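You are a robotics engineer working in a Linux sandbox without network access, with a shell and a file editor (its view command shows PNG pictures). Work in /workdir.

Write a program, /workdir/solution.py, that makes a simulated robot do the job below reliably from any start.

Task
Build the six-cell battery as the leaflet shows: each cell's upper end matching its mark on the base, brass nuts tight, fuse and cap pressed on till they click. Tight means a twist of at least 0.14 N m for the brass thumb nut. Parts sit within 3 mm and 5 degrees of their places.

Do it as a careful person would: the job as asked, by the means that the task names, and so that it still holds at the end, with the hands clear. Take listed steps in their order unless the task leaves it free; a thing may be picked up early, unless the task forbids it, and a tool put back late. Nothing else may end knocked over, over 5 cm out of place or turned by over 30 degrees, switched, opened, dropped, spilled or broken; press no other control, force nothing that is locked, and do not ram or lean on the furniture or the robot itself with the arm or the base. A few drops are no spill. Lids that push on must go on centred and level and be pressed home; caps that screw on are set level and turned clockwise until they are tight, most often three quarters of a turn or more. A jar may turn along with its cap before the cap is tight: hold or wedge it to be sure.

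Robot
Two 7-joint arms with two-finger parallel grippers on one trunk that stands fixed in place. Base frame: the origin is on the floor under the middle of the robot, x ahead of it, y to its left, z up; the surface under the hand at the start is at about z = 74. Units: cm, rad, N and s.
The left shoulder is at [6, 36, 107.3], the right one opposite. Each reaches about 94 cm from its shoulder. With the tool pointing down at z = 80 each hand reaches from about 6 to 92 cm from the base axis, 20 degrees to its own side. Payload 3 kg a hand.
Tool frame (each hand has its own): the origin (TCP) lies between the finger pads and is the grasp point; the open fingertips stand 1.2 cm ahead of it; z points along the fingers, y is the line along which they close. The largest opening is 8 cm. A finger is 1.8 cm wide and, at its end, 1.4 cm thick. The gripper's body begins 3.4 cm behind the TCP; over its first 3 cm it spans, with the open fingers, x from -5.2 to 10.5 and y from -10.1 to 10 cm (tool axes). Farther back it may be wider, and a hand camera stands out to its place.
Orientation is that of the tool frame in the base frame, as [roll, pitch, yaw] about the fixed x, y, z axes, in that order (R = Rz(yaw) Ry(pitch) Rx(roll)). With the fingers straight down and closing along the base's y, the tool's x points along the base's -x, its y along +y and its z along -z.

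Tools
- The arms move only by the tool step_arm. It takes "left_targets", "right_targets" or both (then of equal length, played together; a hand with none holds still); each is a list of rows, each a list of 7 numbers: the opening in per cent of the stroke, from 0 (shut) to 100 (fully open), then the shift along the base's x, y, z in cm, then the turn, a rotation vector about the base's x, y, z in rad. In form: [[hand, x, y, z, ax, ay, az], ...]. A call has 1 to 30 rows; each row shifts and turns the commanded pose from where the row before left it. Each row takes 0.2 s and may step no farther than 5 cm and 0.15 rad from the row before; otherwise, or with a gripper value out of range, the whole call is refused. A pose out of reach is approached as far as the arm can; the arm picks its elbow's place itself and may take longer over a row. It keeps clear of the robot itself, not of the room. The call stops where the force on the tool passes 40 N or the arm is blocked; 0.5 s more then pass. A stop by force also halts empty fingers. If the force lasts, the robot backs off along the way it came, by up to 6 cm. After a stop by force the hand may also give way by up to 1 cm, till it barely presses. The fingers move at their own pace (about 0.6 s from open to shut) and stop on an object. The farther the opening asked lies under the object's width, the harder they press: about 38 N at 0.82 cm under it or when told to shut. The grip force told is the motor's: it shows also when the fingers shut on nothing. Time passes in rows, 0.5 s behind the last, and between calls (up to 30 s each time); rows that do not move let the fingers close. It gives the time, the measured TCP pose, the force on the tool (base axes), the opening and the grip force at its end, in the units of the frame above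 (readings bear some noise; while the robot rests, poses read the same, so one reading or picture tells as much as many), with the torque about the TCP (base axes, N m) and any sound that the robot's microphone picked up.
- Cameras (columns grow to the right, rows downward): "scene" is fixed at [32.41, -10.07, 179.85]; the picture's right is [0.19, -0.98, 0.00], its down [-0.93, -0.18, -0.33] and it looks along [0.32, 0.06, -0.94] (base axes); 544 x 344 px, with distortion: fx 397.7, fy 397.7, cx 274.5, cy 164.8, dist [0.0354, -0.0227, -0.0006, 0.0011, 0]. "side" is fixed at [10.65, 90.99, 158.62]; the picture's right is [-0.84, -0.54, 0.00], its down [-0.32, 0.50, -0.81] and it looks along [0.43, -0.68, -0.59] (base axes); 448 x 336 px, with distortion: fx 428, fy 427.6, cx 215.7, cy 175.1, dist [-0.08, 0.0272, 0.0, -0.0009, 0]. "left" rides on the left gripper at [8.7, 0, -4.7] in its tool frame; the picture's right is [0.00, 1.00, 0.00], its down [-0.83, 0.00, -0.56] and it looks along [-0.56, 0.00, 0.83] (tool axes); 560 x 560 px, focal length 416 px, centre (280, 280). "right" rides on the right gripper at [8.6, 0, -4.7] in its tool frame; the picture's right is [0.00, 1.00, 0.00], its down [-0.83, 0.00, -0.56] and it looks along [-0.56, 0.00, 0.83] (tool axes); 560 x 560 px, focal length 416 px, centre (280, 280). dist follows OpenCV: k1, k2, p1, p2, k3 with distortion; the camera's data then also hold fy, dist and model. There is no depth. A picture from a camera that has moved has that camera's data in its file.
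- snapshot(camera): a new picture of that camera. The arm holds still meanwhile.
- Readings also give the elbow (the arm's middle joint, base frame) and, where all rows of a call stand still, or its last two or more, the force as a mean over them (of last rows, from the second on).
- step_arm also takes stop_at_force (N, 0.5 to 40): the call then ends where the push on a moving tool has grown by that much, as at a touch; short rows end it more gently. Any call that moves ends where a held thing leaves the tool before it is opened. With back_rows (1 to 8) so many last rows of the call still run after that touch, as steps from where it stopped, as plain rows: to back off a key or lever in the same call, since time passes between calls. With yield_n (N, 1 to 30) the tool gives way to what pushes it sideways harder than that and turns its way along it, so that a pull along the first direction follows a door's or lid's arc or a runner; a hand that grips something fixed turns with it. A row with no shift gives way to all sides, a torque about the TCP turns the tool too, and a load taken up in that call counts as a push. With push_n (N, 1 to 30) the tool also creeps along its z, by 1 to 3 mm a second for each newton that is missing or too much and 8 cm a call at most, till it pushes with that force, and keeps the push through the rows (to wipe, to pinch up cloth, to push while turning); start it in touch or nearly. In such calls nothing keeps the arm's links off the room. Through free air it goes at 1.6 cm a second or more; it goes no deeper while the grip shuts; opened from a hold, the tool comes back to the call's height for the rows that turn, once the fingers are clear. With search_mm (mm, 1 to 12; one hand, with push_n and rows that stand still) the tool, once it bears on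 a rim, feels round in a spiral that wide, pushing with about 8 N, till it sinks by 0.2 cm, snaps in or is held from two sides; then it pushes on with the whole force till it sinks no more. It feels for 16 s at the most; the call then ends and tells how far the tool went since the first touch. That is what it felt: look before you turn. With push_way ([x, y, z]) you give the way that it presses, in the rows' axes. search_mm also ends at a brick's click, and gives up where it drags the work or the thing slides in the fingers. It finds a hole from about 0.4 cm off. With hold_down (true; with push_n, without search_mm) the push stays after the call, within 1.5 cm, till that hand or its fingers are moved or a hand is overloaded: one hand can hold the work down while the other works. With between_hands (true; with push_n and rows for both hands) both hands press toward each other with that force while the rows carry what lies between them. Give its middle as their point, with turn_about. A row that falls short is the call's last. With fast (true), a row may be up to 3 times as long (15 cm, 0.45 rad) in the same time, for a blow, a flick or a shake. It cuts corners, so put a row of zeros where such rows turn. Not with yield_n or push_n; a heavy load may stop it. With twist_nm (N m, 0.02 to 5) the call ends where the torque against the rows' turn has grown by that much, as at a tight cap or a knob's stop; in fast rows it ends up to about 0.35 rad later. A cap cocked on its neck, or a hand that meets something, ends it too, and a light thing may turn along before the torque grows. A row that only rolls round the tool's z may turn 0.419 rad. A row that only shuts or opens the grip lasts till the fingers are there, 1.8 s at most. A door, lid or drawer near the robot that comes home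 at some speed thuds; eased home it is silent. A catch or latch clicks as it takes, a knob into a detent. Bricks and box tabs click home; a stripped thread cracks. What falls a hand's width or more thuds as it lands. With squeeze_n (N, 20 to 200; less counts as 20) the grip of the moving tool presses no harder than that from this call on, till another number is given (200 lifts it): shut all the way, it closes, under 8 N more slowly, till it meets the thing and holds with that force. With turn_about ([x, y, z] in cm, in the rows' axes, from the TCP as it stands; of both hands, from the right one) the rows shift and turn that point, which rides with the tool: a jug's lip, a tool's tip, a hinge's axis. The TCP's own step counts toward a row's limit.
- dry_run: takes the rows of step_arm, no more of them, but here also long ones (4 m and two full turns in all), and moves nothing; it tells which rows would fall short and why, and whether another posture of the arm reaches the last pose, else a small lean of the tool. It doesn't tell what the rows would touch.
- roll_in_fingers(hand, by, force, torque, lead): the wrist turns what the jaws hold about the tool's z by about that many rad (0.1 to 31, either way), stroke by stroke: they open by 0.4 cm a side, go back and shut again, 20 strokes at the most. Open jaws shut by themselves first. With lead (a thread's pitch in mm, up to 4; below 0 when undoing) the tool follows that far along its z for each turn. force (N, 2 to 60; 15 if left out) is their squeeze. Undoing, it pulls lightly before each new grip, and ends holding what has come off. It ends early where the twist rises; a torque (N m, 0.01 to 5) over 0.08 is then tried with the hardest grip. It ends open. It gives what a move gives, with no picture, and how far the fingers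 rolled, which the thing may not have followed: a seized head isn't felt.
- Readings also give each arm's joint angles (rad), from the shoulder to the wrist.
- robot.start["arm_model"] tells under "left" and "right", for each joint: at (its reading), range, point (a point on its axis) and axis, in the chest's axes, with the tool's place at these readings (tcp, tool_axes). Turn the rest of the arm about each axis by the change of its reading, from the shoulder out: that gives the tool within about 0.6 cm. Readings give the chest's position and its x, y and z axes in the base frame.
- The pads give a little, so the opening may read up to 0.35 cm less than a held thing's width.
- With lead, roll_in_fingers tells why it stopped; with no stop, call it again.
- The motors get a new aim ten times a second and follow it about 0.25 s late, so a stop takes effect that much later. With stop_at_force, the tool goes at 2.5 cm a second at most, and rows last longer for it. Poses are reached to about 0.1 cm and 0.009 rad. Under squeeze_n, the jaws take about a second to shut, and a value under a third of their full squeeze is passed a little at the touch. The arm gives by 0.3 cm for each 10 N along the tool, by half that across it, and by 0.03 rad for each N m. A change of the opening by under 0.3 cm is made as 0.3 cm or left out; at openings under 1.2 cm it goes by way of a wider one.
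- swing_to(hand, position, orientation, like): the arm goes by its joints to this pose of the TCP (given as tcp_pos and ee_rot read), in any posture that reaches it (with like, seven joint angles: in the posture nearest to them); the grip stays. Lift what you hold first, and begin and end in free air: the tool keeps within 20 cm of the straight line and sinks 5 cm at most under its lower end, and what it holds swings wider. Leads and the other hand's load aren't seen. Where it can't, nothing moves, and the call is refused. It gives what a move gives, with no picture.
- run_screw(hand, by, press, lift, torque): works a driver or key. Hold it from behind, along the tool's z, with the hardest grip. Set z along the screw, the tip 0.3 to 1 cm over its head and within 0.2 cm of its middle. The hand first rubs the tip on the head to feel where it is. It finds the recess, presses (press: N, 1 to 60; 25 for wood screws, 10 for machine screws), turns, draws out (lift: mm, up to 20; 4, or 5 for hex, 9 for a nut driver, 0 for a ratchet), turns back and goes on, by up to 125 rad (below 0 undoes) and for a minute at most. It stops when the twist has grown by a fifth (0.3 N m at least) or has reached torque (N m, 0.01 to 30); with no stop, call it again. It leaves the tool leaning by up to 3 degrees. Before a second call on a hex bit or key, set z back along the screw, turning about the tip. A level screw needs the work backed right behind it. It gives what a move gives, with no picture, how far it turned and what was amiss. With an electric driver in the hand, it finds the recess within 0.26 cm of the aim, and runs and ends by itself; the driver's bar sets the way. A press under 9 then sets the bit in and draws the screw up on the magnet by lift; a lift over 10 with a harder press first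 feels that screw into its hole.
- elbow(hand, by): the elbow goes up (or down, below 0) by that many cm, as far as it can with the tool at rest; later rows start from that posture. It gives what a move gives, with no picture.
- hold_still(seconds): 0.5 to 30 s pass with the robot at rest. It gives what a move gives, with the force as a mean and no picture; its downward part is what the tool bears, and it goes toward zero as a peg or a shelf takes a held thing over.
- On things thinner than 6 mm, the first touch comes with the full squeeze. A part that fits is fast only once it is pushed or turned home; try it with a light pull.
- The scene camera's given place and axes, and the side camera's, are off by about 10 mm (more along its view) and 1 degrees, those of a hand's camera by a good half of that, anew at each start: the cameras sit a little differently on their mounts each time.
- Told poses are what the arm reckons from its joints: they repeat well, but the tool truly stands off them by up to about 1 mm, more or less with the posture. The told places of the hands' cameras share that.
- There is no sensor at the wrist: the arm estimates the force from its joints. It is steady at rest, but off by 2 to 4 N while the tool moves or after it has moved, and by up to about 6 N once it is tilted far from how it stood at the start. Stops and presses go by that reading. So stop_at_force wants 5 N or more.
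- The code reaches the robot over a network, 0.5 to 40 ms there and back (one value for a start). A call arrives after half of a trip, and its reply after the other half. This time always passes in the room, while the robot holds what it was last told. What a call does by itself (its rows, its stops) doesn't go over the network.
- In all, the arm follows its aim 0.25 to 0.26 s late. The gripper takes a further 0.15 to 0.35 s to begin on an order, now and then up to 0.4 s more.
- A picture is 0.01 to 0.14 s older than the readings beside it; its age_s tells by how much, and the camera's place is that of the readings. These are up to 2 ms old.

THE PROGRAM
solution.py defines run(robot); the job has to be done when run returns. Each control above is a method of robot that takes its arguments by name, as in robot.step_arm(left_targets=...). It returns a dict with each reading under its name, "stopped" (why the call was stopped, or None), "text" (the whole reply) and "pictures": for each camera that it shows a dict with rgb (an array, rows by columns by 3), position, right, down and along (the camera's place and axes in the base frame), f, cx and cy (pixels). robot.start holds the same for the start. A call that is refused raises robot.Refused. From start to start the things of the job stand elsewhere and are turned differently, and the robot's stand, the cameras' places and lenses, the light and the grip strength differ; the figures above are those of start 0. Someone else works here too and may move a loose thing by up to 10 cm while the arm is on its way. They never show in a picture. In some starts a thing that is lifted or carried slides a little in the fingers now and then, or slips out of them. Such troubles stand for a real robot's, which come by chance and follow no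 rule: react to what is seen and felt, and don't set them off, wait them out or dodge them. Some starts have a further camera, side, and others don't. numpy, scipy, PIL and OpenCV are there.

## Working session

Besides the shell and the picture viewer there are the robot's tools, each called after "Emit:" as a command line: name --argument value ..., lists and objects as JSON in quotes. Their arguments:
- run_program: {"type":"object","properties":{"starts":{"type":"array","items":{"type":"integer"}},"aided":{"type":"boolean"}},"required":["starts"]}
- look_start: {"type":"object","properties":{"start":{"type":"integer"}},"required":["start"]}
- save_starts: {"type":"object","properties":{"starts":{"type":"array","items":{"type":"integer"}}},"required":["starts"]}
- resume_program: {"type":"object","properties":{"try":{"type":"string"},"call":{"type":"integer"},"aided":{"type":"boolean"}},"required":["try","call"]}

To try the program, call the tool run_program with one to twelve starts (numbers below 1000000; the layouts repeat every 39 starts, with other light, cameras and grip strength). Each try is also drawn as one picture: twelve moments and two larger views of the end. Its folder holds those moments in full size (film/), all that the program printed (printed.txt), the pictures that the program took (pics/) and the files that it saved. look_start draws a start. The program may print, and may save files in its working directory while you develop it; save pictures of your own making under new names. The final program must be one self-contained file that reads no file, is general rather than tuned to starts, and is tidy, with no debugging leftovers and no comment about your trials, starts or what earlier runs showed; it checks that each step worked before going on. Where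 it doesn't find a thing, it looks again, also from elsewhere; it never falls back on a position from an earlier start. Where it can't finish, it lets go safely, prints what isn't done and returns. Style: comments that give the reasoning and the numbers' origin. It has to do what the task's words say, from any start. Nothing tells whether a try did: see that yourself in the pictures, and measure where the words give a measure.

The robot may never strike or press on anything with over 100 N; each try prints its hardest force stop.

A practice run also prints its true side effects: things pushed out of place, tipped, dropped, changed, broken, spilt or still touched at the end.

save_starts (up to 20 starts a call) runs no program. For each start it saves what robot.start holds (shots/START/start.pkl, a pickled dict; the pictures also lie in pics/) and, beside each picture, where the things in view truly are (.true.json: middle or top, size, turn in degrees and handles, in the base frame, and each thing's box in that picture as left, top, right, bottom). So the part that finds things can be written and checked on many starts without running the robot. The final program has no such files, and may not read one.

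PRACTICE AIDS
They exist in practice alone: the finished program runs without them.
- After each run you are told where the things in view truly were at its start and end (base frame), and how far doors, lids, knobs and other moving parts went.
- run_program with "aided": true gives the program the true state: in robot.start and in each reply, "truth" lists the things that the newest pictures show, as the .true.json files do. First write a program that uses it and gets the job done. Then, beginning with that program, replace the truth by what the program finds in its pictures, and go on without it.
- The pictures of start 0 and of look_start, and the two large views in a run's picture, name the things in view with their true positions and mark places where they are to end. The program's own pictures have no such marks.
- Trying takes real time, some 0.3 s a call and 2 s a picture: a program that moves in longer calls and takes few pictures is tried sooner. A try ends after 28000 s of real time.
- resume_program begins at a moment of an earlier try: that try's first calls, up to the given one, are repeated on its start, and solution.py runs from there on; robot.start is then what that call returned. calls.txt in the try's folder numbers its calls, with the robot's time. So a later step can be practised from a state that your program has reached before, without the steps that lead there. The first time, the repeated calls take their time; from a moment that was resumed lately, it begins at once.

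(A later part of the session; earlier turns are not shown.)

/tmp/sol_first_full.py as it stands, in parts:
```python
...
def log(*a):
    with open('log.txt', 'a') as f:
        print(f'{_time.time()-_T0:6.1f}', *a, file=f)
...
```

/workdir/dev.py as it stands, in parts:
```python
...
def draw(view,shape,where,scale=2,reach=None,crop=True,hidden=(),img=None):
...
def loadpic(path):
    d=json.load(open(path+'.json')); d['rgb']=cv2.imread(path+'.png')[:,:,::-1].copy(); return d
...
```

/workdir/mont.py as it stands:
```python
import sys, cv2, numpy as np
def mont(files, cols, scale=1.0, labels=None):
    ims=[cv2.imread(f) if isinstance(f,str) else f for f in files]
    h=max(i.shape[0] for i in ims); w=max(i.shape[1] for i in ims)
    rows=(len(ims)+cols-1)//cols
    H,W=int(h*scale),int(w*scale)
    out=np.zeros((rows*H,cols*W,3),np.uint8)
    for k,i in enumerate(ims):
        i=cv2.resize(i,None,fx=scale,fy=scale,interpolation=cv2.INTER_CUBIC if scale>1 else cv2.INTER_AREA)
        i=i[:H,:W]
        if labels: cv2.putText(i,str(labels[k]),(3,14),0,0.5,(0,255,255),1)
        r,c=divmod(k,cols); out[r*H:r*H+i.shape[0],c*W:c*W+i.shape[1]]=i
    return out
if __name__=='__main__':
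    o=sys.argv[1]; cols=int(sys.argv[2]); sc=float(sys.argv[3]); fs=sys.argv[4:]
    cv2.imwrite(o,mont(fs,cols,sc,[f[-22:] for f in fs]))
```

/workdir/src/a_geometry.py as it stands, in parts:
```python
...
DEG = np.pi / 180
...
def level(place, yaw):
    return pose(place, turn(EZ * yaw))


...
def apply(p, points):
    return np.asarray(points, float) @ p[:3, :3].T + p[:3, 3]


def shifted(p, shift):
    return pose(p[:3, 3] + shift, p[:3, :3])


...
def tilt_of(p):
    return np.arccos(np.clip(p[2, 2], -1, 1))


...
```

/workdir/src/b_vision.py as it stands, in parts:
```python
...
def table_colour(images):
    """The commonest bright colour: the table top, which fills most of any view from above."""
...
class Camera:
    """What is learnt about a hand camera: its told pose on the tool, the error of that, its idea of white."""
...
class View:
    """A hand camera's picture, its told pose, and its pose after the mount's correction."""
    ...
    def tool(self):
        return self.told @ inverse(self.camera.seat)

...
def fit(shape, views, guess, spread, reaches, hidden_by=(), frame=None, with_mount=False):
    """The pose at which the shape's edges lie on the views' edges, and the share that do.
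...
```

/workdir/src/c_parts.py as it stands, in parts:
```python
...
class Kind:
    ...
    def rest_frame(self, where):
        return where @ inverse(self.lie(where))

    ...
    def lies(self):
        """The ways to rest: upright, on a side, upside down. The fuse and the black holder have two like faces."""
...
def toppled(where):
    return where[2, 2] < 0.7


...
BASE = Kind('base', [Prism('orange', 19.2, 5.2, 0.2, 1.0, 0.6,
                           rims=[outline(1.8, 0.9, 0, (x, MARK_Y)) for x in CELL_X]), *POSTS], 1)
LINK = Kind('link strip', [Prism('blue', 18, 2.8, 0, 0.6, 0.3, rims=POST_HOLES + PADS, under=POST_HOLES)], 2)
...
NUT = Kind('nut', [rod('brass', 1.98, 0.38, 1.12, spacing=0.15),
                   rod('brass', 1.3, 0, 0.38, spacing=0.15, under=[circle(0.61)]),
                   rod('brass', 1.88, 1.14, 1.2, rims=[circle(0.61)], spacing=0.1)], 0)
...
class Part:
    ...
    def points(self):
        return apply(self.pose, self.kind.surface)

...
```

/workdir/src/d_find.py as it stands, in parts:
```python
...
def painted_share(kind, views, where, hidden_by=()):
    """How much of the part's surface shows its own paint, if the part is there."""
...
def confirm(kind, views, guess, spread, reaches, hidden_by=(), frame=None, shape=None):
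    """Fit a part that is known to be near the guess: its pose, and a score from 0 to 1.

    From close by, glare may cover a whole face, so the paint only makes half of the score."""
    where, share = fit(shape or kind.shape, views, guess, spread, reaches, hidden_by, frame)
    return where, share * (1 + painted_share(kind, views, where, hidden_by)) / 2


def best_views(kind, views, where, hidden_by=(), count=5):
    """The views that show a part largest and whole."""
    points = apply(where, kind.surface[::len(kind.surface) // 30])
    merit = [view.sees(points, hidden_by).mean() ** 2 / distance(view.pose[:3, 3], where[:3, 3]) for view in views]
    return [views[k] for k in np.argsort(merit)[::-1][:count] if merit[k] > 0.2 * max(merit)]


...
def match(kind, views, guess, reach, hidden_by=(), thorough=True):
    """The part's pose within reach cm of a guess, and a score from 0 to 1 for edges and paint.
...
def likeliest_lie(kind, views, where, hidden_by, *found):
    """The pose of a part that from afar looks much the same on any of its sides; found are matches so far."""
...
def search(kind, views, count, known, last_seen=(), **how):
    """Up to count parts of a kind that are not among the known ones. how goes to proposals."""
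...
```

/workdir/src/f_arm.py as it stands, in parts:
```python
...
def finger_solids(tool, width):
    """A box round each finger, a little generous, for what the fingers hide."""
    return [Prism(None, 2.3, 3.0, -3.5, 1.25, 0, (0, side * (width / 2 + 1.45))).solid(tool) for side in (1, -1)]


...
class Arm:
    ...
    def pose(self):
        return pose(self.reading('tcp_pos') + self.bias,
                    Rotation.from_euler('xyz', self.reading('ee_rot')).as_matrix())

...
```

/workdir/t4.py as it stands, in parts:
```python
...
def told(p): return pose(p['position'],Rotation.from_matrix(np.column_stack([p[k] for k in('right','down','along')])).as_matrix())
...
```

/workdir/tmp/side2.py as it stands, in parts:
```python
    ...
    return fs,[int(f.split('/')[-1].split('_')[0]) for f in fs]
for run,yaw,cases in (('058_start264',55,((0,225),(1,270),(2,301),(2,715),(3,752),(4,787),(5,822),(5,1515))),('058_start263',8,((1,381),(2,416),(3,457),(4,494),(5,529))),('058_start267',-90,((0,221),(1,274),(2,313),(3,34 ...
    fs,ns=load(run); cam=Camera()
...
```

View /workdir/pics/a.png

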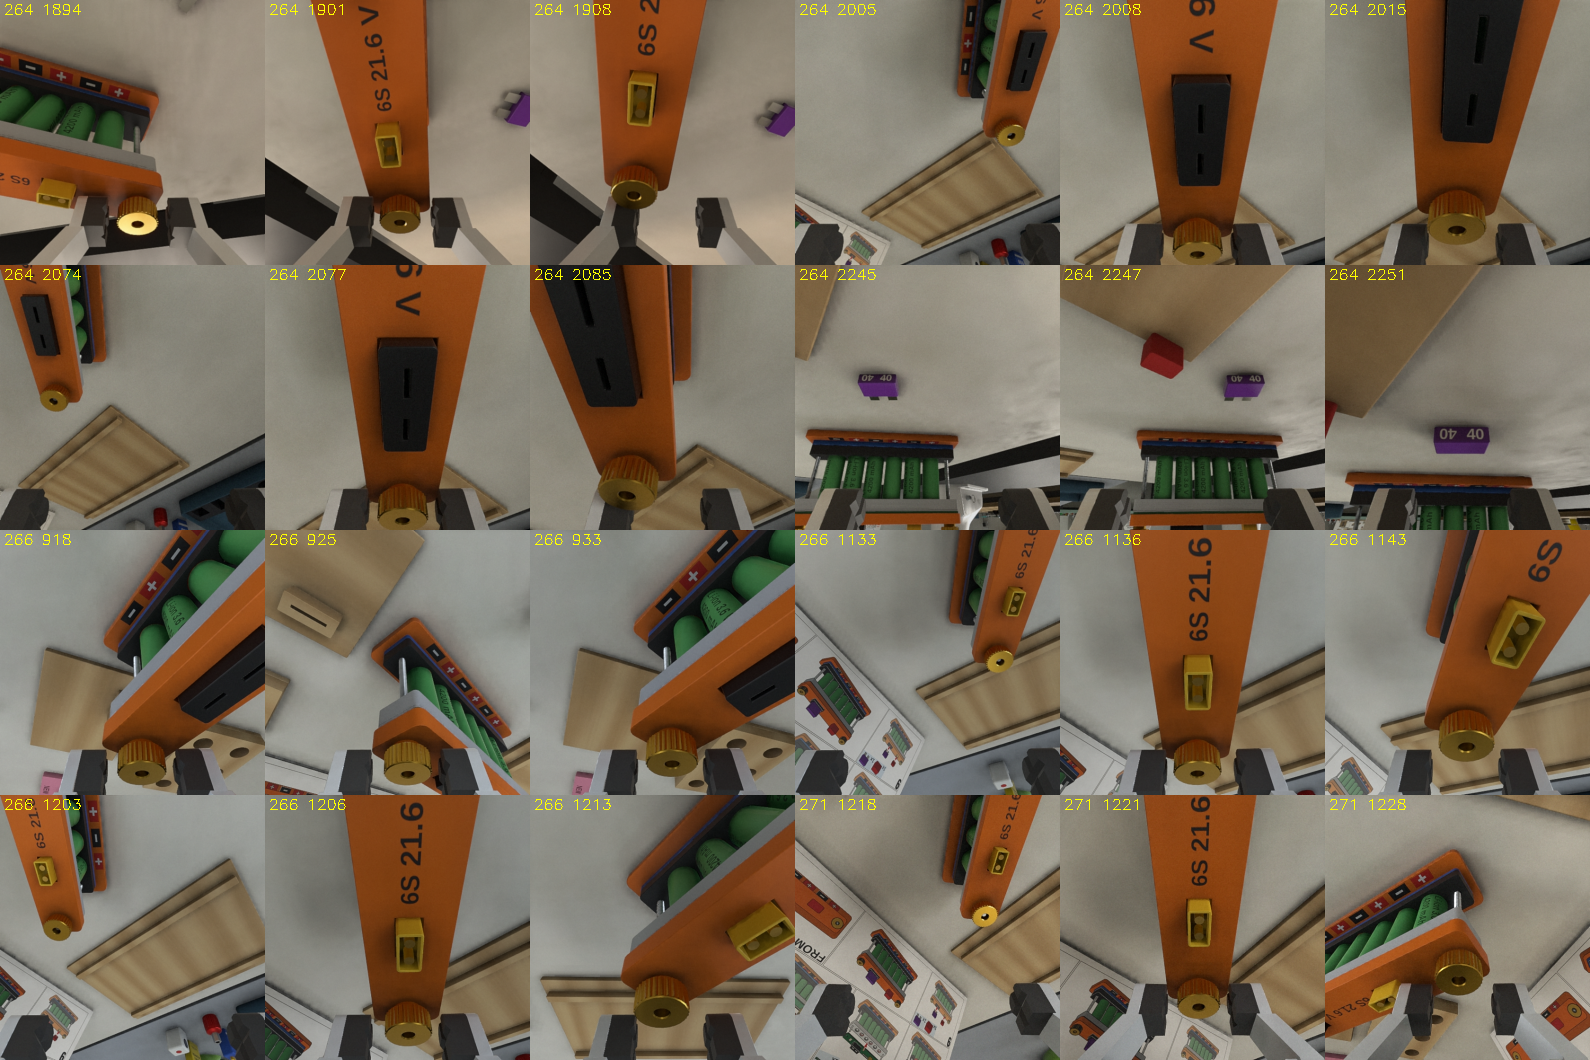

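```bash
cd /workdir && export PYTHONPATH=$PYTHONPATH:/workdir; sed -n 176,300p src/f_arm.py; cat > tmp/nutw.py <<'EOF'
from dev import *
def load(run):
    run='runs/'+run+'/pics/'
    fs=[f for f in sorted(glob.glob(run+'*.png'),key=lambda f:int(f.split('/')[-1].split('_')[0])) if not f.split('/')[-1].startswith('000')]
    return fs,[int(f.split('/')[-1].split('_')[0]) for f in fs]
for run,cases in (('058_start264',(1908,2015,2085)),('058_start266',(933,1143,1213)),('058_start271',(1228,))):
    fs,ns=load(run)
    for n in cases:
        cam=Camera(); k=ns.index(n)
        cam.white=table_colour([loadpic(f[:-4])['rgb'] for f in fs[:40] if f.split('_')[-1]==fs[k].split('_')[-1]][:12])
        A,B=[View(loadpic(fs[k+d][:-4]),cam) for d in (-1,0)]
        for v in (A,B): v.solids=finger_solids(v.tool,3.0)
        g=pose((*A.tool[:2,3],84.0))
        a,sa=max((confirm(NUT,[A],shifted(g,np.array([x,y,0])),[0.5,0.5,0.5,0.003,0.003,0.001],(0.5,0.25,0.12,0.05,0.03)) for x in (-.5,0,.5) for y in (-.5,0,.5)),key=lambda f:f[1])
        # crude mount correction: put the nut of the earlier picture between the pads
        cam.mount=pose(A.told[:3,:3].T@(g[:3,3]-a[:3,3]))
        narrow=confirm(NUT,[B],g,[0.2,0.2,0.1,0.003,0.003,0.001],(0.25,0.12,0.05,0.03))
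        wide=confirm(NUT,[B],g,[1,1,0.1,0.003,0.003,0.001],(1.2,0.6,0.25,0.12,0.05,0.03))
        ring=max((confirm(NUT,[B],shifted(g,r*np.array([np.cos(t),np.sin(t),0])),[0.2,0.2,0.1,0.003,0.003,0.001],(0.25,0.12,0.05,0.03)) for r,c in ((0.5,6),(1.0,12),(1.5,18)) for t in np.arange(c)*2*np.pi/c),key=lambda f:f[1])
        print(run,n,'hand moved',B.tool[:3,3]-A.tool[:3,3],'before %.2f narrow %.2f wide %.2f'%(sa,narrow[1],wide[1]),wide[0][:3,3]-g[:3,3],'ring %.2f'%ring[1],ring[0][:3,3]-g[:3,3])
EOF
python3 tmp/nutw.py; sed -n 2005,2016p runs/058_start264/calls.txt; sed -n 2076,2086p runs/058_start264/calls.txt
```

```text
            return 'every row is in reach' in self.rig.robot.dry_run(**rows)['text']
        except self.rig.robot.Refused:
            return False

    def path(self, start, end, pace=4.5):
        """Poses from start to end, a row apart; the wrist turns through its range's middle.

        A row may step 5 cm and 0.15 rad; pace and the 0.14 stay a little under that."""
        (yaw, lean), (_, last_lean) = yaw_and_lean(start[:3, :3]), yaw_and_lean(end[:3, :3])
        swing = (self.wrist_turn(end) - self.wrist_turn(start)
                 + self.bearing(end[:3, 3]) - self.bearing(start[:3, 3]))
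        shift = end[:3, 3] - start[:3, 3]
        count = int(max(np.linalg.norm(shift) / pace, (abs(swing) + distance(lean, last_lean)) / 0.14)) + 1
        return [pose(start[:3, 3] + s * shift, tool_axes(yaw + s * swing, lean + s * (last_lean - lean)))
                for s in np.arange(1, count + 1) / count]

    def rows(self, poses):
        return [[100 * self.opening / STROKE, *map(float, b[:3, 3] - a[:3, 3]),
                 *map(float, rotvec_of(b[:3, :3] @ a[:3, :3].T))] for a, b in zip([self.aim, *poses], poses)]

    def follow(self, poses, **options):
        """Play poses row by row. True if the arm got to the last one."""
        for k in range(0, len(poses), 30):
            rows = self.rows(poses[k:k + 30])
            reply = self.rig.call('step_arm', **{self.side + '_targets': rows}, **options)
            self.aim = poses[k:k + 30][-1]
            # After a stop, or short of a far pose, the robot's own aim is where it stands.
            miss = difference(self.aim, self.pose)
            if reply['stopped'] or np.linalg.norm(miss[:3]) > 0.6 or np.linalg.norm(miss[3:]) > 0.06:
                self.aim = self.pose
            if self.load and self.width < 0.2:
                lost, self.load = self.load, None
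                raise Trouble(f'the {lost.kind.name} slipped out of the fingers')
            if reply['stopped']:
                return False
        return not poses or self.aim is poses[-1]

    def move(self, *targets, pace=4.5, **options):
        poses = [self.aim]
        for target in targets:
            poses += self.path(poses[-1], target, pace)
        return self.follow(poses[1:], **options)

    def swing(self, target):
        """Go to a pose high in the air, and arrive with the elbow on top.

        Row by row the elbow wanders, and near the shoulder that winds the first joints to their ends."""
        like = [-self.sign * self.bearing(target[:3, 3]), 0, 0, 2.2, 0, 1.1, self.sign * self.wrist_turn(target) - 0.79]
        try:
            self.rig.call('swing_to', hand=self.side, position=target[:3, 3].tolist(), like=list(map(float, like)),
                          orientation=Rotation.from_matrix(target[:3, :3]).as_euler('xyz').tolist())
            self.aim = self.pose
        except self.rig.robot.Refused:
            log('SWING REFUSED')  #DBG
            self.move(target)

    def park(self):
        if not self.parked:
            self.move(self.way_home()[0])
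            self.swing(self.home)

    def straighten(self):
        """Bring the elbow back on top; the third joint tells how far it has wandered."""
        if abs(self.reading('joint angles')[2]) > 0.8:
            self.rig.call('elbow', hand=self.side, by=30)
        if abs(self.reading('joint angles')[2]) > 1.2:
            self.move(at_height(self.aim, max(self.aim[2, 3], 100)))
            self.swing(self.home)

    def settle(self, target, points, within=0.035):
        """Go to the target so that points of the tool's frame are right from side to side.

        The arm ignores steps under 1 mm and lands with a scatter that its readings show,
        so it goes 4 mm up and back, aiming off by most of its last miss."""
        def miss():
            return np.linalg.norm((apply(self.pose, points) - apply(target, points))[:, :2], axis=1).max()

        if miss() > 0.3 or np.linalg.norm(difference(target, self.pose)[3:]) > 0.03:
            self.move(target, pace=2)
        for _ in range(6):
            if miss() < within:
                return
            aim = nudged(self.aim, -0.7 * difference(target, self.pose))
            self.move(shifted(aim, 0.4 * EZ) @ level((0, 0, 0), 0.012), aim)

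    def grip(self, opening, **options):
        self.opening = float(np.clip(opening, 0, STROKE))
        self.follow([self.aim], **options)
        return self.width

    def look(self, past_load=True):
        picture = self.rig.robot.snapshot(camera=self.side)['pictures'][self.side]
        view = View(picture, self.camera, finger_solids(self.pose, self.width))
        self.compare(view)
        if self.load and past_load:
            view.solids += Part(self.load.kind, view.tool @ self.held).solids()
        keep(self, picture)  #DBG
        return view
058_start264 1908 hand moved [-0.15   0.003 -0.023] before 0.69 narrow 0.00 wide 0.10 [ 0.19   1.267 -0.043] ring 0.14 [-0.738  1.406 -0.02 ]
058_start264 2015 hand moved [ 0.001 -0.033 -0.111] before 0.26 narrow 0.23 wide 0.28 [-0.309 -0.474 -0.008] ring 0.34 [-0.094 -1.026 -0.052]
058_start264 2085 hand moved [0.05  0.101 0.111] before 0.27 narrow 0.09 wide 0.12 [-0.55  -0.363 -0.013] ring 0.54 [ 1.156 -1.077  0.006]
058_start266 933 hand moved [-0.245 -0.085 -0.165] before 0.44 narrow 0.29 wide 0.29 [-0.056 -0.388  0.03 ] ring 0.34 [ 0.227 -0.356 -0.008]
058_start266 1143 hand moved [ 0.027  0.094 -0.105] before 0.24 narrow 0.14 wide 0.23 [-0.255 -0.708 -0.047] ring 0.32 [-0.715 -1.342 -0.011]
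058_start266 1213 hand moved [-0.042 -0.035 -0.263] before 0.23 narrow 0.17 wide 0.23 [ 0.386 -1.169  0.005] ring 0.30 [ 0.289 -1.393  0.029]
058_start271 1228 hand moved [0.036 0.036 0.02 ] before 0.76 narrow 0.07 wide 0.20 [-0.209  1.135 -0.007] ring 0.88 [-0.795  1.534 -0.065]
2005 2445.8 s step_arm
2006 2449.9 s step_arm
2007 2451.1 s step_arm
2008 2451.1 s snapshot
2009 2452.4 s step_arm
2010 2455.0 s swing_to
2011 2456.4 s swing_to
2012 2456.4 s snapshot
2013 2458.4 s swing_to
2014 2458.5 s snapshot
2015 2459.7 s swing_to
2016 2459.8 s snapshot
2076 2544.0 s step_arm
2077 2544.0 s snapshot
2078 2545.3 s step_arm
2079 2548.4 s step_arm
2080 2549.9 s step_arm
2081 2550.7 s step_arm
2082 2551.8 s step_arm
2083 2553.1 s step_arm
2084 2554.9 s step_arm
2085 2555.6 s step_arm
2086 2555.7 s snapshot
```

```bash
cd /workdir && export PYTHONPATH=$PYTHONPATH:/workdir; cat > tmp/pre2.py <<'EOF'
import sys,glob,json,cv2,numpy as np
rows=[]
for name in sys.argv[1:]:
    run='/workdir/runs/'+name
    fs=[f for f in sorted(glob.glob(run+'/pics/*.png'),key=lambda f:int(f.split('/')[-1].split('_')[0])) if not f.split('/')[-1].startswith('000')]
    ns=[int(f.split('/')[-1].split('_')[0]) for f in fs]; P=np.array([json.load(open(f[:-3]+'json'))['position'] for f in fs]); z=P[:,2]
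    ks=[k for k in range(40,len(fs)-12) if z[k-1]<108 and (z[k:k+12]>108).all()]
    print(name,[ns[k] for k in ks])
    for k in ks[:2]:
        for d in (-3,-2,-1):
            im=cv2.resize(cv2.imread(fs[k+d]),(265,265),interpolation=cv2.INTER_AREA); cv2.putText(im,f'{name[-3:]} {ns[k+d]} {P[k+d].round().astype(int).tolist()}',(3,14),0,0.5,(0,255,255),1); rows.append(im)
    rows+=[rows[0]*0]*(-len(rows)%6)
cv2.imwrite('/workdir/pics/a.png',np.vstack([np.hstack(rows[k:k+6]) for k in range(0,len(rows),6)]))
EOF
python3 tmp/pre2.py 058_start268 058_start269 058_start270 058_start271 058_start273
```

```text
058_start268 [148, 223]
058_start269 [143, 232, 817, 1222, 1297, 1550, 1659]
058_start270 [139, 213, 819, 1231]
058_start271 [153, 227, 469, 803, 1232]
058_start273 [166, 504, 653, 1002, 1073]
```

View /workdir/pics/a.png

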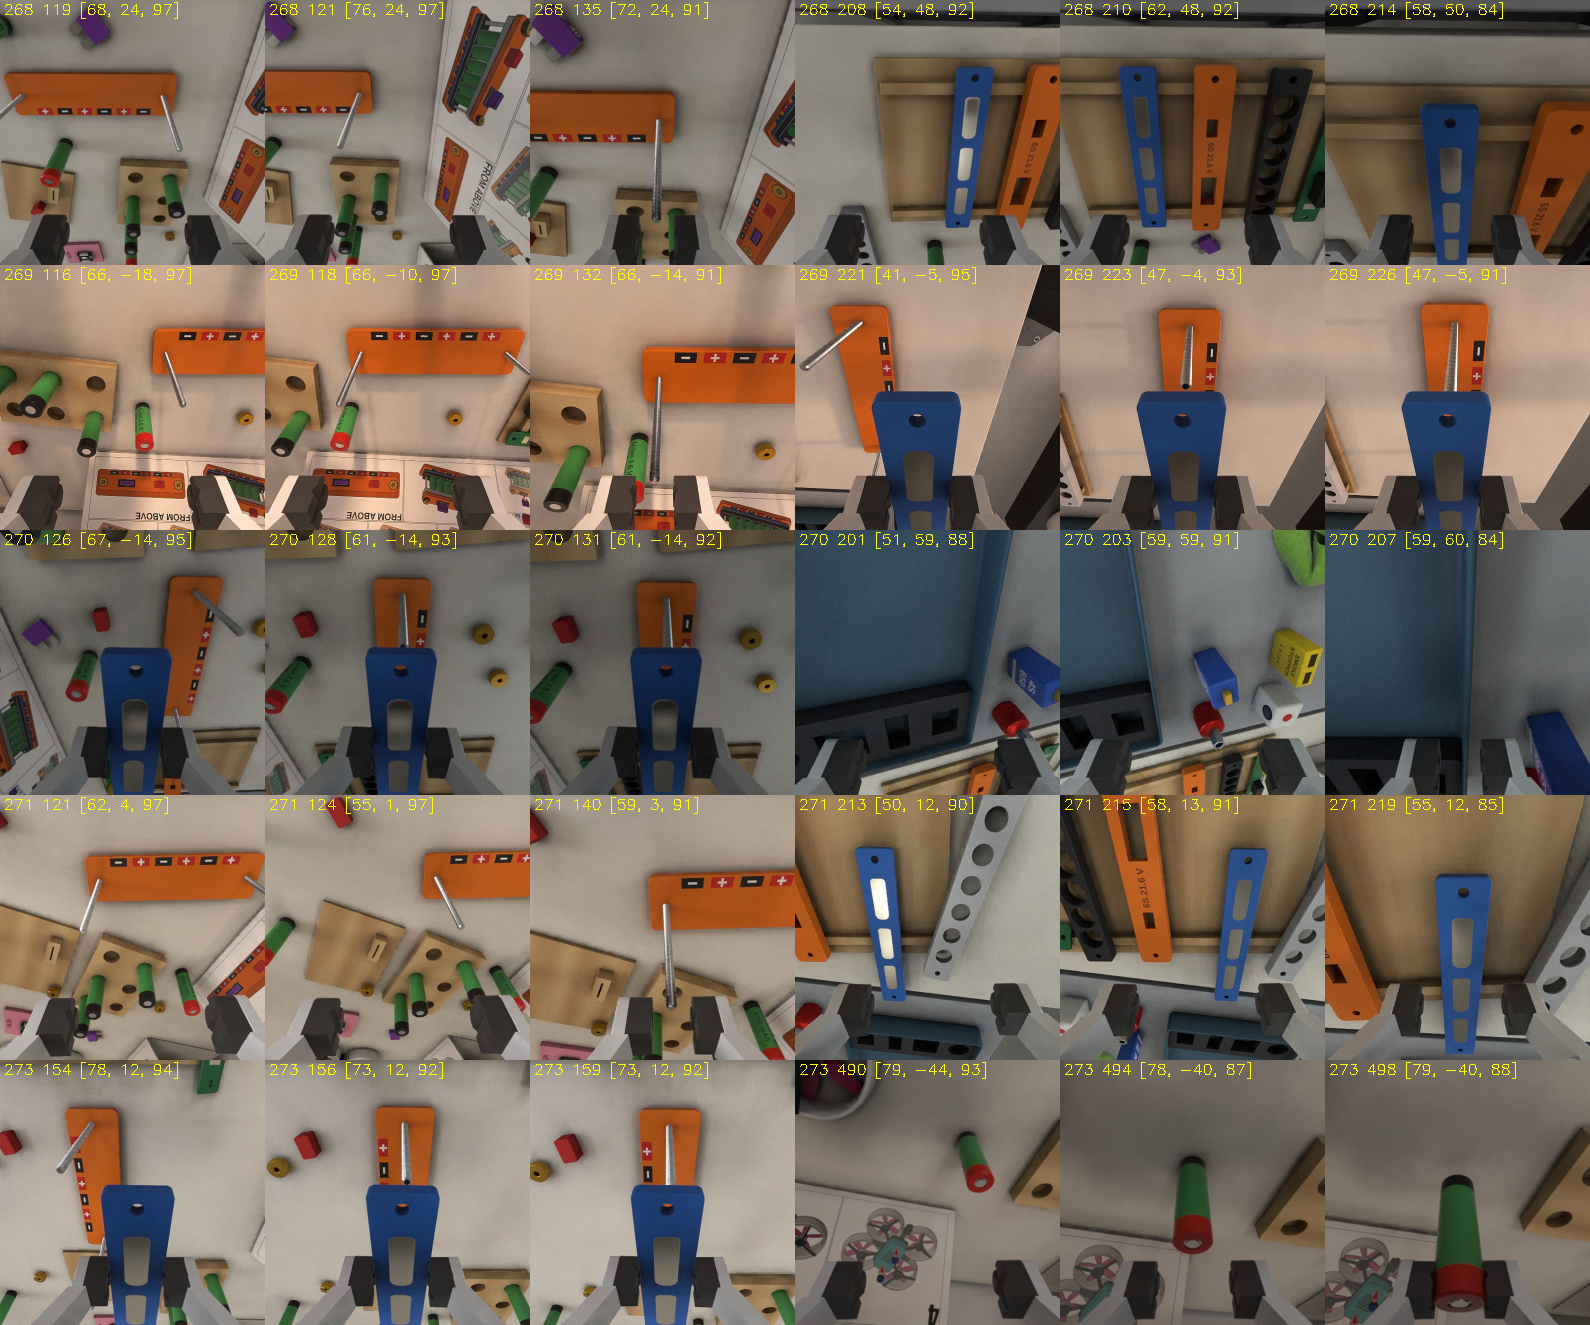

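```bash
cd /workdir && sed -n 1,58p src/d_find.py; sed -n 122,260p src/d_find.py
```

```text
# ---------------------------------------------------------------------------
# Finding the parts
# ---------------------------------------------------------------------------

# Maps of the bench: rows run along x, columns along y.
MAP_CORNER, MAP_STEP, MAP_SIZE = np.array([24.0, -63.0]), 0.3, (290, 440)
MAP_XY = MAP_CORNER + MAP_STEP * np.moveaxis(np.indices(MAP_SIZE), 0, -1)
# Parts lie on the table, on 0.6 cm boards, or (strips) on the tray's 1.4 cm rails.
SHELVES = (0, 0.6, 1.4)


def on_plane(view, image, corner, down, rows):
    """A view's image as it would lie on a plane: rows along down, columns along y."""
    camera = np.array([[view.f, 0, view.centre[0]], [0, view.f, view.centre[1]], [0, 0, 1]])
    plane = np.column_stack([MAP_STEP * EY, MAP_STEP * down, corner - view.pose[:3, 3]])
    return cv2.warpPerspective(image, camera @ view.pose[:3, :3].T @ plane, (MAP_SIZE[1], rows),
                               flags=cv2.INTER_LINEAR | cv2.WARP_INVERSE_MAP)


def past_hand(view):
    """An image that is 1 where the view looks past the fingers and what they hold."""
    pixels = np.stack(np.meshgrid(*[np.linspace(3, n - 4, 70) for n in view.size]), -1)
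    free = view.sees(view.pose[:3, 3] + 30 * view.ray(pixels)).astype(np.float32)
    return cv2.resize(cv2.erode(free, np.ones((3, 3))), tuple(view.size))


def paint_maps(views, paint, heights):
    """For each height over the table, the share of the views that see the paint at each place."""
    sums = np.zeros((len(heights), *MAP_SIZE, 2), np.float32)
    for view in views:
        free = past_hand(view)
        image = np.dstack([likeness(view.rgb / view.camera.white, paint) * free, free])
        sums += [on_plane(view, image, np.r_[MAP_CORNER, TABLE + height], EX, MAP_SIZE[0]) for height in heights]
    return sums[..., 0] / np.maximum(sums[..., 1], 2)


def proposals(kind, views, count, lie=np.eye(4), paint=None):
    """The poses, likeliest first, where the part's sign fills its patch and ends round it."""
    sign = 0 if toppled(lie) else kind.sign
    points = apply(lie, kind.faces[sign][:, :3])
    length, width, height = np.ptp(points, axis=0)
    shelves = SHELVES[:3 if kind.long else 2]
    # The sides show the same paint, so the patch is fullest a little under the top.
    images = paint_maps(views, paint or kind.shape[sign].paint, np.add(shelves, points[:, 2].max() - 0.3 * height))
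    half = int(length / 2 / MAP_STEP) + 5
    x, y = np.mgrid[-half:half + 1, -half:half + 1] * MAP_STEP
    best, found = np.zeros(MAP_SIZE, np.float32), np.zeros((*MAP_SIZE, 2))
    for yaw in np.arange(0, np.pi, 1.3 / length) if kind.alike or toppled(lie) else [0]:
        along, across = x * np.cos(yaw) + y * np.sin(yaw), y * np.cos(yaw) - x * np.sin(yaw)
        outside = np.maximum(np.abs(along) - length / 2, np.abs(across) - width / 2)
        patch, ring = outside < 0, (outside > 0.4) & (outside < 1.2)
        kernel = patch / patch.sum() - ring / ring.sum()
        if kind is GREY:
            # Furniture may be the same grey, but has no row of holes.
            holes = np.hypot(along[..., None] - CELL_X, across[..., None]).min(-1) < 0.7
            kernel += 0.7 * (patch / patch.sum() - holes / holes.sum())
        for shelf, image in zip(shelves, images):
            score = cv2.filter2D(image, -1, kernel)

def match(kind, views, guess, reach, hidden_by=(), thorough=True):
    """The part's pose within reach cm of a guess, and a score from 0 to 1 for edges and paint.

    Edges that run side by side are easily taken for each other, so a flat part stays flat and a
    strip keeps its roll while the search is wide. A thorough search starts from several guesses."""
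    views = best_views(kind, views, guess, hidden_by)
    best = guess, 0.0
    if not views:
        return best
    sideways = abs(guess[2, 2]) < 0.7
    spin = 0.3 if kind.alike or sideways else 0.001
    tip = 0.1 if kind in KIT and (kind not in CELLS or sideways) else 0.003
    for start in starting_poses(kind, guess)[:None if thorough else 1]:
        roll = 2 * tip if kind in SMALL and tilt_of(kind.rest_frame(start)) > 0.05 else 1e-4
        rough = fit(kind.shape, views, start, [reach] * 3 + [roll, 2 * tip if kind.long else roll, spin],
                    reach * np.array([1, 0.6, 0.35]), hidden_by, kind.rest_frame(start))[0]
        for flip in (0, np.pi)[:1 + (kind.alike == 1 or sideways)]:
            where = kind.turned(rough, flip * EZ)
            where, share = fit(kind.shape, views, where, [0.2, 0.2, 0.2, tip, tip, spin], (0.15, 0.07), hidden_by,
                               kind.rest_frame(where))
            # Lying flat is by far the commonest, so a lean has to earn its place.
            lean = min(tilt_of(kind.rest_frame(where)) * (0.6 if kind in SMALL else 0.2), 0.15)
            score = share * painted_share(kind, views, where, hidden_by) * (1 - lean)
            if kind in (NUT, CAP):
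                # Their hollow undersides add edges that have to be found, and are the proof of a lie.
                from_under = [unit(where[:3, 3] - view.pose[:3, 3]) @ where[:3, 2] > 0.25 for view in views]
                score *= 1 + 0.12 * np.mean(from_under)
            best = max(best, (where, score), key=lambda result: result[1])
        if best[1] > 2 * kind.floor and not sideways:
            break
    return best


def likeliest_lie(kind, views, where, hidden_by, *found):
    """The pose of a part that from afar looks much the same on any of its sides; found are matches so far."""
    frame = kind.rest_frame(kind.flat(where))
    frame[:2, 3] = apply(where, kind.middle)[:2]
    found += tuple(match(kind, views, frame @ pose(-apply(lie, kind.middle) * (1, 1, 0)) @ lie, 0.4, hidden_by)
                   for lie in kind.lies())
    log('LIES', [(round(tilt_of(w) / DEG), round(s, 2)) for w, s in found])  #DBG

    def merit(where, score):
        # With its foot hidden, a wrong lie fits as well as the right one, but sunk into the table.
        sunk = distance(kind.over_table(where)[:3, 3], where[:3, 3])
        return score * (1 - 0.05 * toppled(where)) * (1 - np.clip(sunk - 0.1, 0, 0.5))

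    return max(found, key=lambda result: merit(*result))[0]


def right_way_up(kind, views, where, hidden_by):
    """The pose of a strip with a plain underside, turned over if its upper face says so."""
    points, normals = (np.vstack(column) for column in zip(*TOP_MARKS[kind]))
    upright = where[2, 2] > 0
    sides = [apply(where, np.insert(points + way * normals, 2, kind.shape[0].high * upright, axis=1))
             for way in (-0.14, 0.14)]
    changes = []
    for view in views:
        within, beyond = (np.log(view.colours(view.project(side)[None])[0] + 0.05) for side in sides)
        changes += list(np.abs(within - beyond).max(1)[view.sees(sides[0], hidden_by) & view.sees(sides[1], hidden_by)])
    log('FACE', kind.name, upright, len(changes) / len(points), np.mean(np.array(changes) > 0.15))  #DBG
    # The colour changes by 15 per cent across more than half of the marks' outline, and nowhere on a plain face.
    if len(changes) > 0.3 * len(points) and (np.mean(np.array(changes) > 0.15) > 0.2) != upright:
        return kind.turned(where, np.pi * EX)
    return where


def shelf_under(views, frame, hidden_by):
    """The height of the table or of a wooden board, whichever a small part's rest frame stands on.

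    Its measured height may be off by half of the step between them, so the colour round it has a say."""
    def doubt(height, paint):
        ring = np.insert(circle(4.5, frame[:2, 3])[0], 2, height, axis=1)
        alike = np.concatenate([likeness(view.colours(view.project(ring)[None]), paint)[0][view.sees(ring, hidden_by)]
                                for view in views])
        log('SHELF', round(frame[2, 3], 2), paint, round(alike.sum() / max(len(alike), 1), 2))  #DBG
        return abs(frame[2, 3] - height) - 0.35 * alike.sum() / max(len(alike), 1), height

    return min(doubt(TABLE, 'table'), doubt(TABLE + SHELVES[1], 'wood'))[1]


def hiding(parts, place):
    """The solids of the tall parts that may stand between a camera and a place."""
    return [solid for part in parts
            if part.points[:, 2].max() > TABLE + 5 and 1.5 < distance(part.middle[:2], place[:2]) < 18
            for solid in part.solids()]


def search(kind, views, count, known, last_seen=(), **how):
    """Up to count parts of a kind that are not among the known ones. how goes to proposals."""
    if count < 1:
        return []
    guesses = []
    for guess, contrast in [*[(where, 1.0) for where in last_seen], *proposals(kind, views, count + 8, **how)]:
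        middle = apply(guess, kind.middle)
        if all(part.gap(middle) > 1.1 for part in known):
            hidden_by = hiding(known, middle)
            share = painted_share(kind, best_views(kind, views, guess, hidden_by), guess, hidden_by)
            if share > 0.15:
                guesses.append((share * contrast, guess, hidden_by))
    guesses = sorted(guesses, key=lambda guess: -guess[0])[:count + 2]
    found = []
    for thorough in (False, True)['lie' in how:]:
        for k, (_, guess, hidden_by) in enumerate(guesses):
            clear = [j for j, (_, score) in enumerate(found) if score > 2 * kind.floor]
            if len(clear) < count and k not in clear:
                found[k:k + 1] = [match(kind, views, guess, 1.0 if kind.long else 0.5, hidden_by, thorough)]
    parts = []
    for where, score in sorted(found, key=lambda result: -result[1]):
        part = Part(kind, kind.over_table(where))
        part.score = score  #DBG
        if score > kind.floor and all(other.gap(part.middle) > 1.1 for other in parts):
            parts.append(part)
    return parts[:count]
```

```bash
cd /workdir && ls shots | wc -l && python3 - <<'EOF'
import glob,json,numpy as np
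P={}
for f in glob.glob('shots/*/pics/*scene*.true.json'):
    d=json.load(open(f)); d=d if isinstance(d,list) else d.get('things',d)
    for t in d:
        P.setdefault(t['name'],[]).append(t.get('middle') or t.get('top'))
for k,v in P.items():
    v=np.array(v); print(k,len(v),v.min(0),v.max(0))
EOF
```

```text
40Traceback (most recent call last):
  File "<stdin>", line 8, in <module>
    return umr_minimum(a, axis, None, out, keepdims, initial, where)
TypeError: '<=' not supported between instances of 'NoneType' and 'NoneType'
```

```bash
cd /workdir && export PYTHONPATH=$PYTHONPATH:/workdir; cat > tmp/f270.py <<'EOF'
from dev import *
run='runs/058_start270/pics/'
num=lambda f:int(f.split('/')[-1].split('_')[0])
cams={}; allv={}
for side in ('left','right'):
    fs=[f for f in sorted(glob.glob(run+f'*_{side}.png'),key=num) if num(f)>0 and num(f)<210]
    cam=cams[side]=Camera(); vs=[]
    for f in fs:
        v=View(loadpic(f[:-4]),cam); v.solids=finger_solids(v.tool,8.0); vs.append(v); allv[num(f)]=v
    cam.white=table_colour([v.rgb for v in vs[:12]])
    base=level((62.4,-1.3,74),-95*DEG); views=vs[12:19]+best_views(BASE,vs[:12],base)
    where,share=fit(BASE.shape,views,base,[1,1,0.002,0.003,0.003,0.1],(1.5,1,*(0.5,0.25,0.1,0.05)*3),with_mount=True)
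    print(side,share,[num(f) for f in fs])
views=[v for n,v in allv.items() if 138<n<199 and v.pose[2,3]>108]
print(len(views))
known=[Part(BASE,where)]
for lie in LINK.lies():
    for p in search(LINK,views,1,known,**({} if not toppled(lie) else dict(lie=lie))):
        w,s=match(LINK,views,p.pose,1.0)
        print('found',p.middle,'tilt',round(tilt_of(p.pose)/DEG),'rest',round(tilt_of(LINK.rest_frame(p.pose))/DEG),'low',p.points[:,2].min(),'score',s)
        close=[allv[201],allv[203]]
        w,s=match(LINK,close,p.pose,0.6); print(' close',s,apply(w,LINK.middle))
        w=likeliest_lie(LINK,close,w,[],(w,s))
        _,share=fit(LINK.shape,close,w,[0.01]*6,(0.07,))
        print(' lie',round(tilt_of(w)/DEG),apply(w,LINK.middle),'low',apply(w,LINK.corners)[:,2].min(),'share',share,'paint',painted_share(LINK,close,w))
        cv2.imwrite('pics/a.png',np.hstack([draw(v,LINK.shape,w,1,crop=False) for v in close]))
EOF
timeout 550 python3 tmp/f270.py; grep -h "INSPECT" runs/0[45]*/printed.txt | grep "link strip" | sed 's/.*link strip //' | awk '{print $1}' | sort -n | uniq -c | awk '{printf "%s:%s ",$2,$1}'
```

```text
left 0.828852651682092 [7, 9, 11, 14, 16, 18, 20, 23, 25, 27, 30, 32, 67, 69, 72, 74, 77, 79, 81, 139, 142, 144, 146, 148, 150, 152, 155, 157, 160, 162, 164, 201, 203, 207]
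right 0.8068333086821476 [37, 39, 41, 43, 46, 48, 50, 52, 55, 57, 59, 62, 87, 89, 92, 94, 96, 99, 101, 110, 112, 116, 121, 124, 126, 128, 131, 170, 172, 174, 176, 178, 180, 183, 185, 187, 190, 192, 194]
24
found [59.272 54.913 75.816] tilt 74 rest 16 low 74.3254100784244 score 0.23637135828016728
 close 0.29773467037573254 [58.948 55.502 76.577]
 lie 90 [58.944 55.552 75.756] low 74.3496847755593 share 0.6086956521739131 paint 0.54948381530173
```

```bash
cd /workdir && cat lg; ls runs/050*/ | head; grep -a -h "INSPECT" runs/*/printed.txt runs/*/log* 2>/dev/null | head -3; grep -a "INSPECT" runs/*/printed.txt runs/*/log* 2>/dev/null | wc -l; grep -n "class Room" -A62 src/e_room.py
```

```text
#!/bin/bash
d=$(ls -d /workdir/runs/${1:-*}* | sort | tail -1)
sed -E "s/ \| stops so far: [0-9]+, the hardest at [0-9]+ N//; s/step_arm \{//; s/_targets//; s/np.float64//g" $d/log.txt
bench2.pkl
calls.txt
film
film.png
kept.pkl
log.txt
pics
printed.txt
solution.py
 113.3 INSPECT base 0.9 [62.457 -1.138 74.068] 0 [-0.058  0.076 -0.142 -0.002  0.     0.003]
 174.4 INSPECT link strip 0.86 [57.127 22.376 75.362] 1 [ 0.015  0.02  -0.031  0.044 -0.004  0.001]
 195.7 INSPECT black holder 0.91 [69.158 22.443 75.366] 0 [0.09  0.019 0.089 0.018 0.001 0.001]
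2184
62:class Room:
63-    """Maps of heights over the table without the kit: the leaflets, and the low clutter.
64-
65-    The clutter's map is only good to a centimetre or so: it guides choices, but rules none out."""
66-
67-    def __init__(self, views, parts, before=None):
68-        # The leaflets stay where they are, so each survey adds to what is known of them.
69-        self.pairs = leaflet_pairs(views) + (before.pairs if before else 0)
70-        self.leaflets = leaflet_heights(self.pairs)
71-        heights = np.arange(0, 7, 0.4)
72-        corners = [np.r_[MAP_CORNER, TABLE + height] for height in heights]
73-        agreeing, seeing = agreement(views, corners, EX, MAP_SIZE[0])
74-        scores = agreeing / np.maximum(seeing, 6)
75-        clutter = np.where(scores.max(0) > 0.45, heights[scores.argmax(0)], 0).astype(np.float32)
76-        clutter = np.maximum(cv2.medianBlur(clutter, 5), 0.6 * (paint_maps(views, 'wood', [0.6])[0] > 0.5))
77-        bare = paint_maps(views, 'table', [0])[0] > 0.55
78-        for part in parts:
79-            under = np.full(MAP_SIZE, 99, np.float32)
80-            np.minimum.at(under, map_cells(part.points), part.points[:, 2] - TABLE)
81-            clutter = np.minimum(clutter, cv2.erode(under, disc(1.8)))
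82-            if tilt_of(part.pose) < 2 * DEG and part.pose[2, 3] < TABLE + 0.3:
83-                bare |= cv2.erode(under, disc(1.2)) < 99
84-        self.clutter = clutter.astype(np.float32)
85-        # The floor may look like the table, which is 59 cm deep up to the leaflets' feet.
86-        depth = MAP_XY[self.leaflets > 0][:, 0].min() - MAP_XY[..., 0]
87-        bare &= (self.clutter < 0.5) & (depth > 0) & (depth < 54)
88-        self.bare = cv2.morphologyEx(bare.astype(np.uint8), cv2.MORPH_CLOSE, disc(0.6)) > 0
89-
90-
91-class Relief:
92-    """Heights that the hand has to stay over, with a narrow and a wide margin to the sides."""
93-
94-    def __init__(self, room, parts):
95-        heights = room.leaflets.astype(np.float32)
96-        for part in parts:
97-            points = part.points
98-            np.maximum.at(heights, map_cells(points), points[:, 2] - TABLE)
99-        self.narrow, self.wide = cv2.dilate(heights, disc(0.3)), cv2.dilate(heights, disc(1.2))
100-        self.clutter = room.clutter
101-
102-
103-def headroom(heights, points):
104-    """By how much the lowest of the points stays over a map of heights."""
105-    return float(np.min(points[:, 2] - TABLE - heights[map_cells(points)]))
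```

```bash
cd /workdir && python3 - <<'EOF'
import glob,re,collections,numpy as np
S=collections.defaultdict(list)
for f in sorted(glob.glob('runs/*/log.txt')):
    for l in open(f,errors='ignore'):
        m=re.search(r'INSPECT ([a-z ]+) ([\d.]+) \[\s*(\S+)\s+(\S+)\s+(\S+)\s*\] (\d+)',l)
        if m and int(f[5:8])>=25:
            S[m[1],int(m[6])>45].append((float(m[2]),f[5:17],round(float(m[3])),round(float(m[4]))))
for k,v in sorted(S.items()):
    v.sort(); print(k,len(v),'median',v[len(v)//2][0],'lowest',v[:5], 'max y',max(x[3] for x in v))
EOF
```

```text
('base', False) 47 median 0.88 lowest [(0.61, '049_start212', 71, 16), (0.61, '055_start151', 64, 15), (0.7, '035_start56/', 71, 16), (0.7, '052_start151', 64, 15), (0.73, '047_start151', 64, 15)] max y 16
('black holder', False) 121 median 0.91 lowest [(0.67, '046_start142', 40, -22), (0.68, '040_start106', 75, 17), (0.69, '036_start66/', 78, 30), (0.7, '035_start57/', 75, 23), (0.73, '039_start98/', 69, 31)] max y 37
('black holder', True) 2 median 0.85 lowest [(0.71, '046_start142', 47, -18), (0.85, '046_start140', 66, -23)] max y -18
('cap', False) 110 median 0.97 lowest [(0.0, '047_start149', 48, 3), (0.29, '037_start59/', 46, -3), (0.3, '043_start129', 65, 41), (0.34, '036_start64/', 65, 40), (0.34, '036_start68/', 54, -61)] max y 41
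('cap', True) 26 median 0.89 lowest [(0.47, '037_start59/', 74, 46), (0.55, '037_start59/', 76, 46), (0.58, '037_start59/', 75, 45), (0.76, '037_start59/', 49, -11), (0.77, '043_start129', 64, 2)] max y 46
('contact board', False) 132 median 0.79 lowest [(0.2, '039_start78/', 58, -8), (0.38, '040_start78/', 58, -4), (0.49, '047_start150', 76, 22), (0.5, '040_start79/', 79, 10), (0.51, '049_start213', 82, 9)] max y 44
('contact board', True) 3 median 0.63 lowest [(0.58, '046_start142', 46, -18), (0.63, '046_start142', 42, 6), (0.77, '046_start142', 46, -18)] max y 6
('cover', False) 122 median 0.92 lowest [(0.49, '036_start63/', 44, 11), (0.53, '036_start63/', 45, 11), (0.64, '046_start142', 46, -12), (0.68, '036_start57/', 69, 23), (0.68, '039_start98/', 76, 27)] max y 43
('cover', True) 3 median 0.94 lowest [(0.91, '046_start140', 41, 0), (0.94, '046_start142', 48, 4), (0.95, '045_start132', 50, 2)] max y 4
('fuse', False) 176 median 0.76 lowest [(0.29, '039_start84/', 47, -13), (0.31, '039_start84/', 47, -13), (0.33, '039_start84/', 47, -13), (0.35, '039_start84/', 47, -13), (0.38, '035_start56/', 62, -9)] max y 27
('grey holder', False) 132 median 0.83 lowest [(0.12, '036_start68/', 48, 46), (0.24, '036_start68/', 50, 46), (0.48, '039_start106', 46, 16), (0.57, '046_start142', 46, 29), (0.62, '040_start106', 46, 16)] max y 46
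('grey holder', True) 3 median 0.66 lowest [(0.2, '046_start142', 49, 68), (0.66, '046_start148', 53, 8), (0.9, '045_start132', 42, -10)] max y 68
('link strip', False) 134 median 0.87 lowest [(0.6, '039_start98/', 56, 26), (0.73, '049_start213', 63, 22), (0.74, '035_start57/', 63, 22), (0.74, '047_start157', 62, 21), (0.76, '049_start220', 57, 23)] max y 47
('link strip', True) 2 median 0.92 lowest [(0.89, '045_start132', 40, 10), (0.92, '046_start148', 40, -2)] max y 10
('minus cell', False) 372 median 0.55 lowest [(0.14, '035_start57/', 75, -23), (0.18, '036_start59/', 87, -9), (0.2, '035_start57/', 80, -18), (0.2, '036_start66/', 73, -15), (0.21, '035_start59/', 87, -9)] max y 6
('minus cell', True) 3 median 0.34 lowest [(0.31, '036_start57/', 78, -24), (0.34, '036_start57/', 40, 6), (0.67, '038_start40/', 55, -4)] max y 6
('nut', False) 355 median 0.79 lowest [(0.0, '049_start217', 77, 57), (0.08, '030_start36/', 74, 50), (0.19, '030_start36/', 74, 49), (0.25, '049_start217', 74, 55), (0.27, '030_start36/', 51, 1)] max y 57
('nut', True) 22 median 0.63 lowest [(0.29, '037_start61/', 74, 53), (0.38, '049_start217', 73, 52), (0.43, '049_start217', 40, -3), (0.49, '043_start131', 77, -18), (0.49, '049_start217', 40, -3)] max y 53
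('plus cell', False) 381 median 0.7 lowest [(0.1, '036_start63/', 89, -16), (0.33, '035_start57/', 77, 6), (0.33, '036_start68/', 56, 2), (0.36, '036_start55/', 71, 0), (0.36, '036_start55/', 79, -11)] max y 26
('plus cell', True) 16 median 0.59 lowest [(0.36, '043_start136', 44, 24), (0.4, '036_start65/', 56, -3), (0.48, '036_start56/', 66, 18), (0.5, '038_start40/', 69, -9), (0.51, '036_start56/', 42, 13)] max y 24
```

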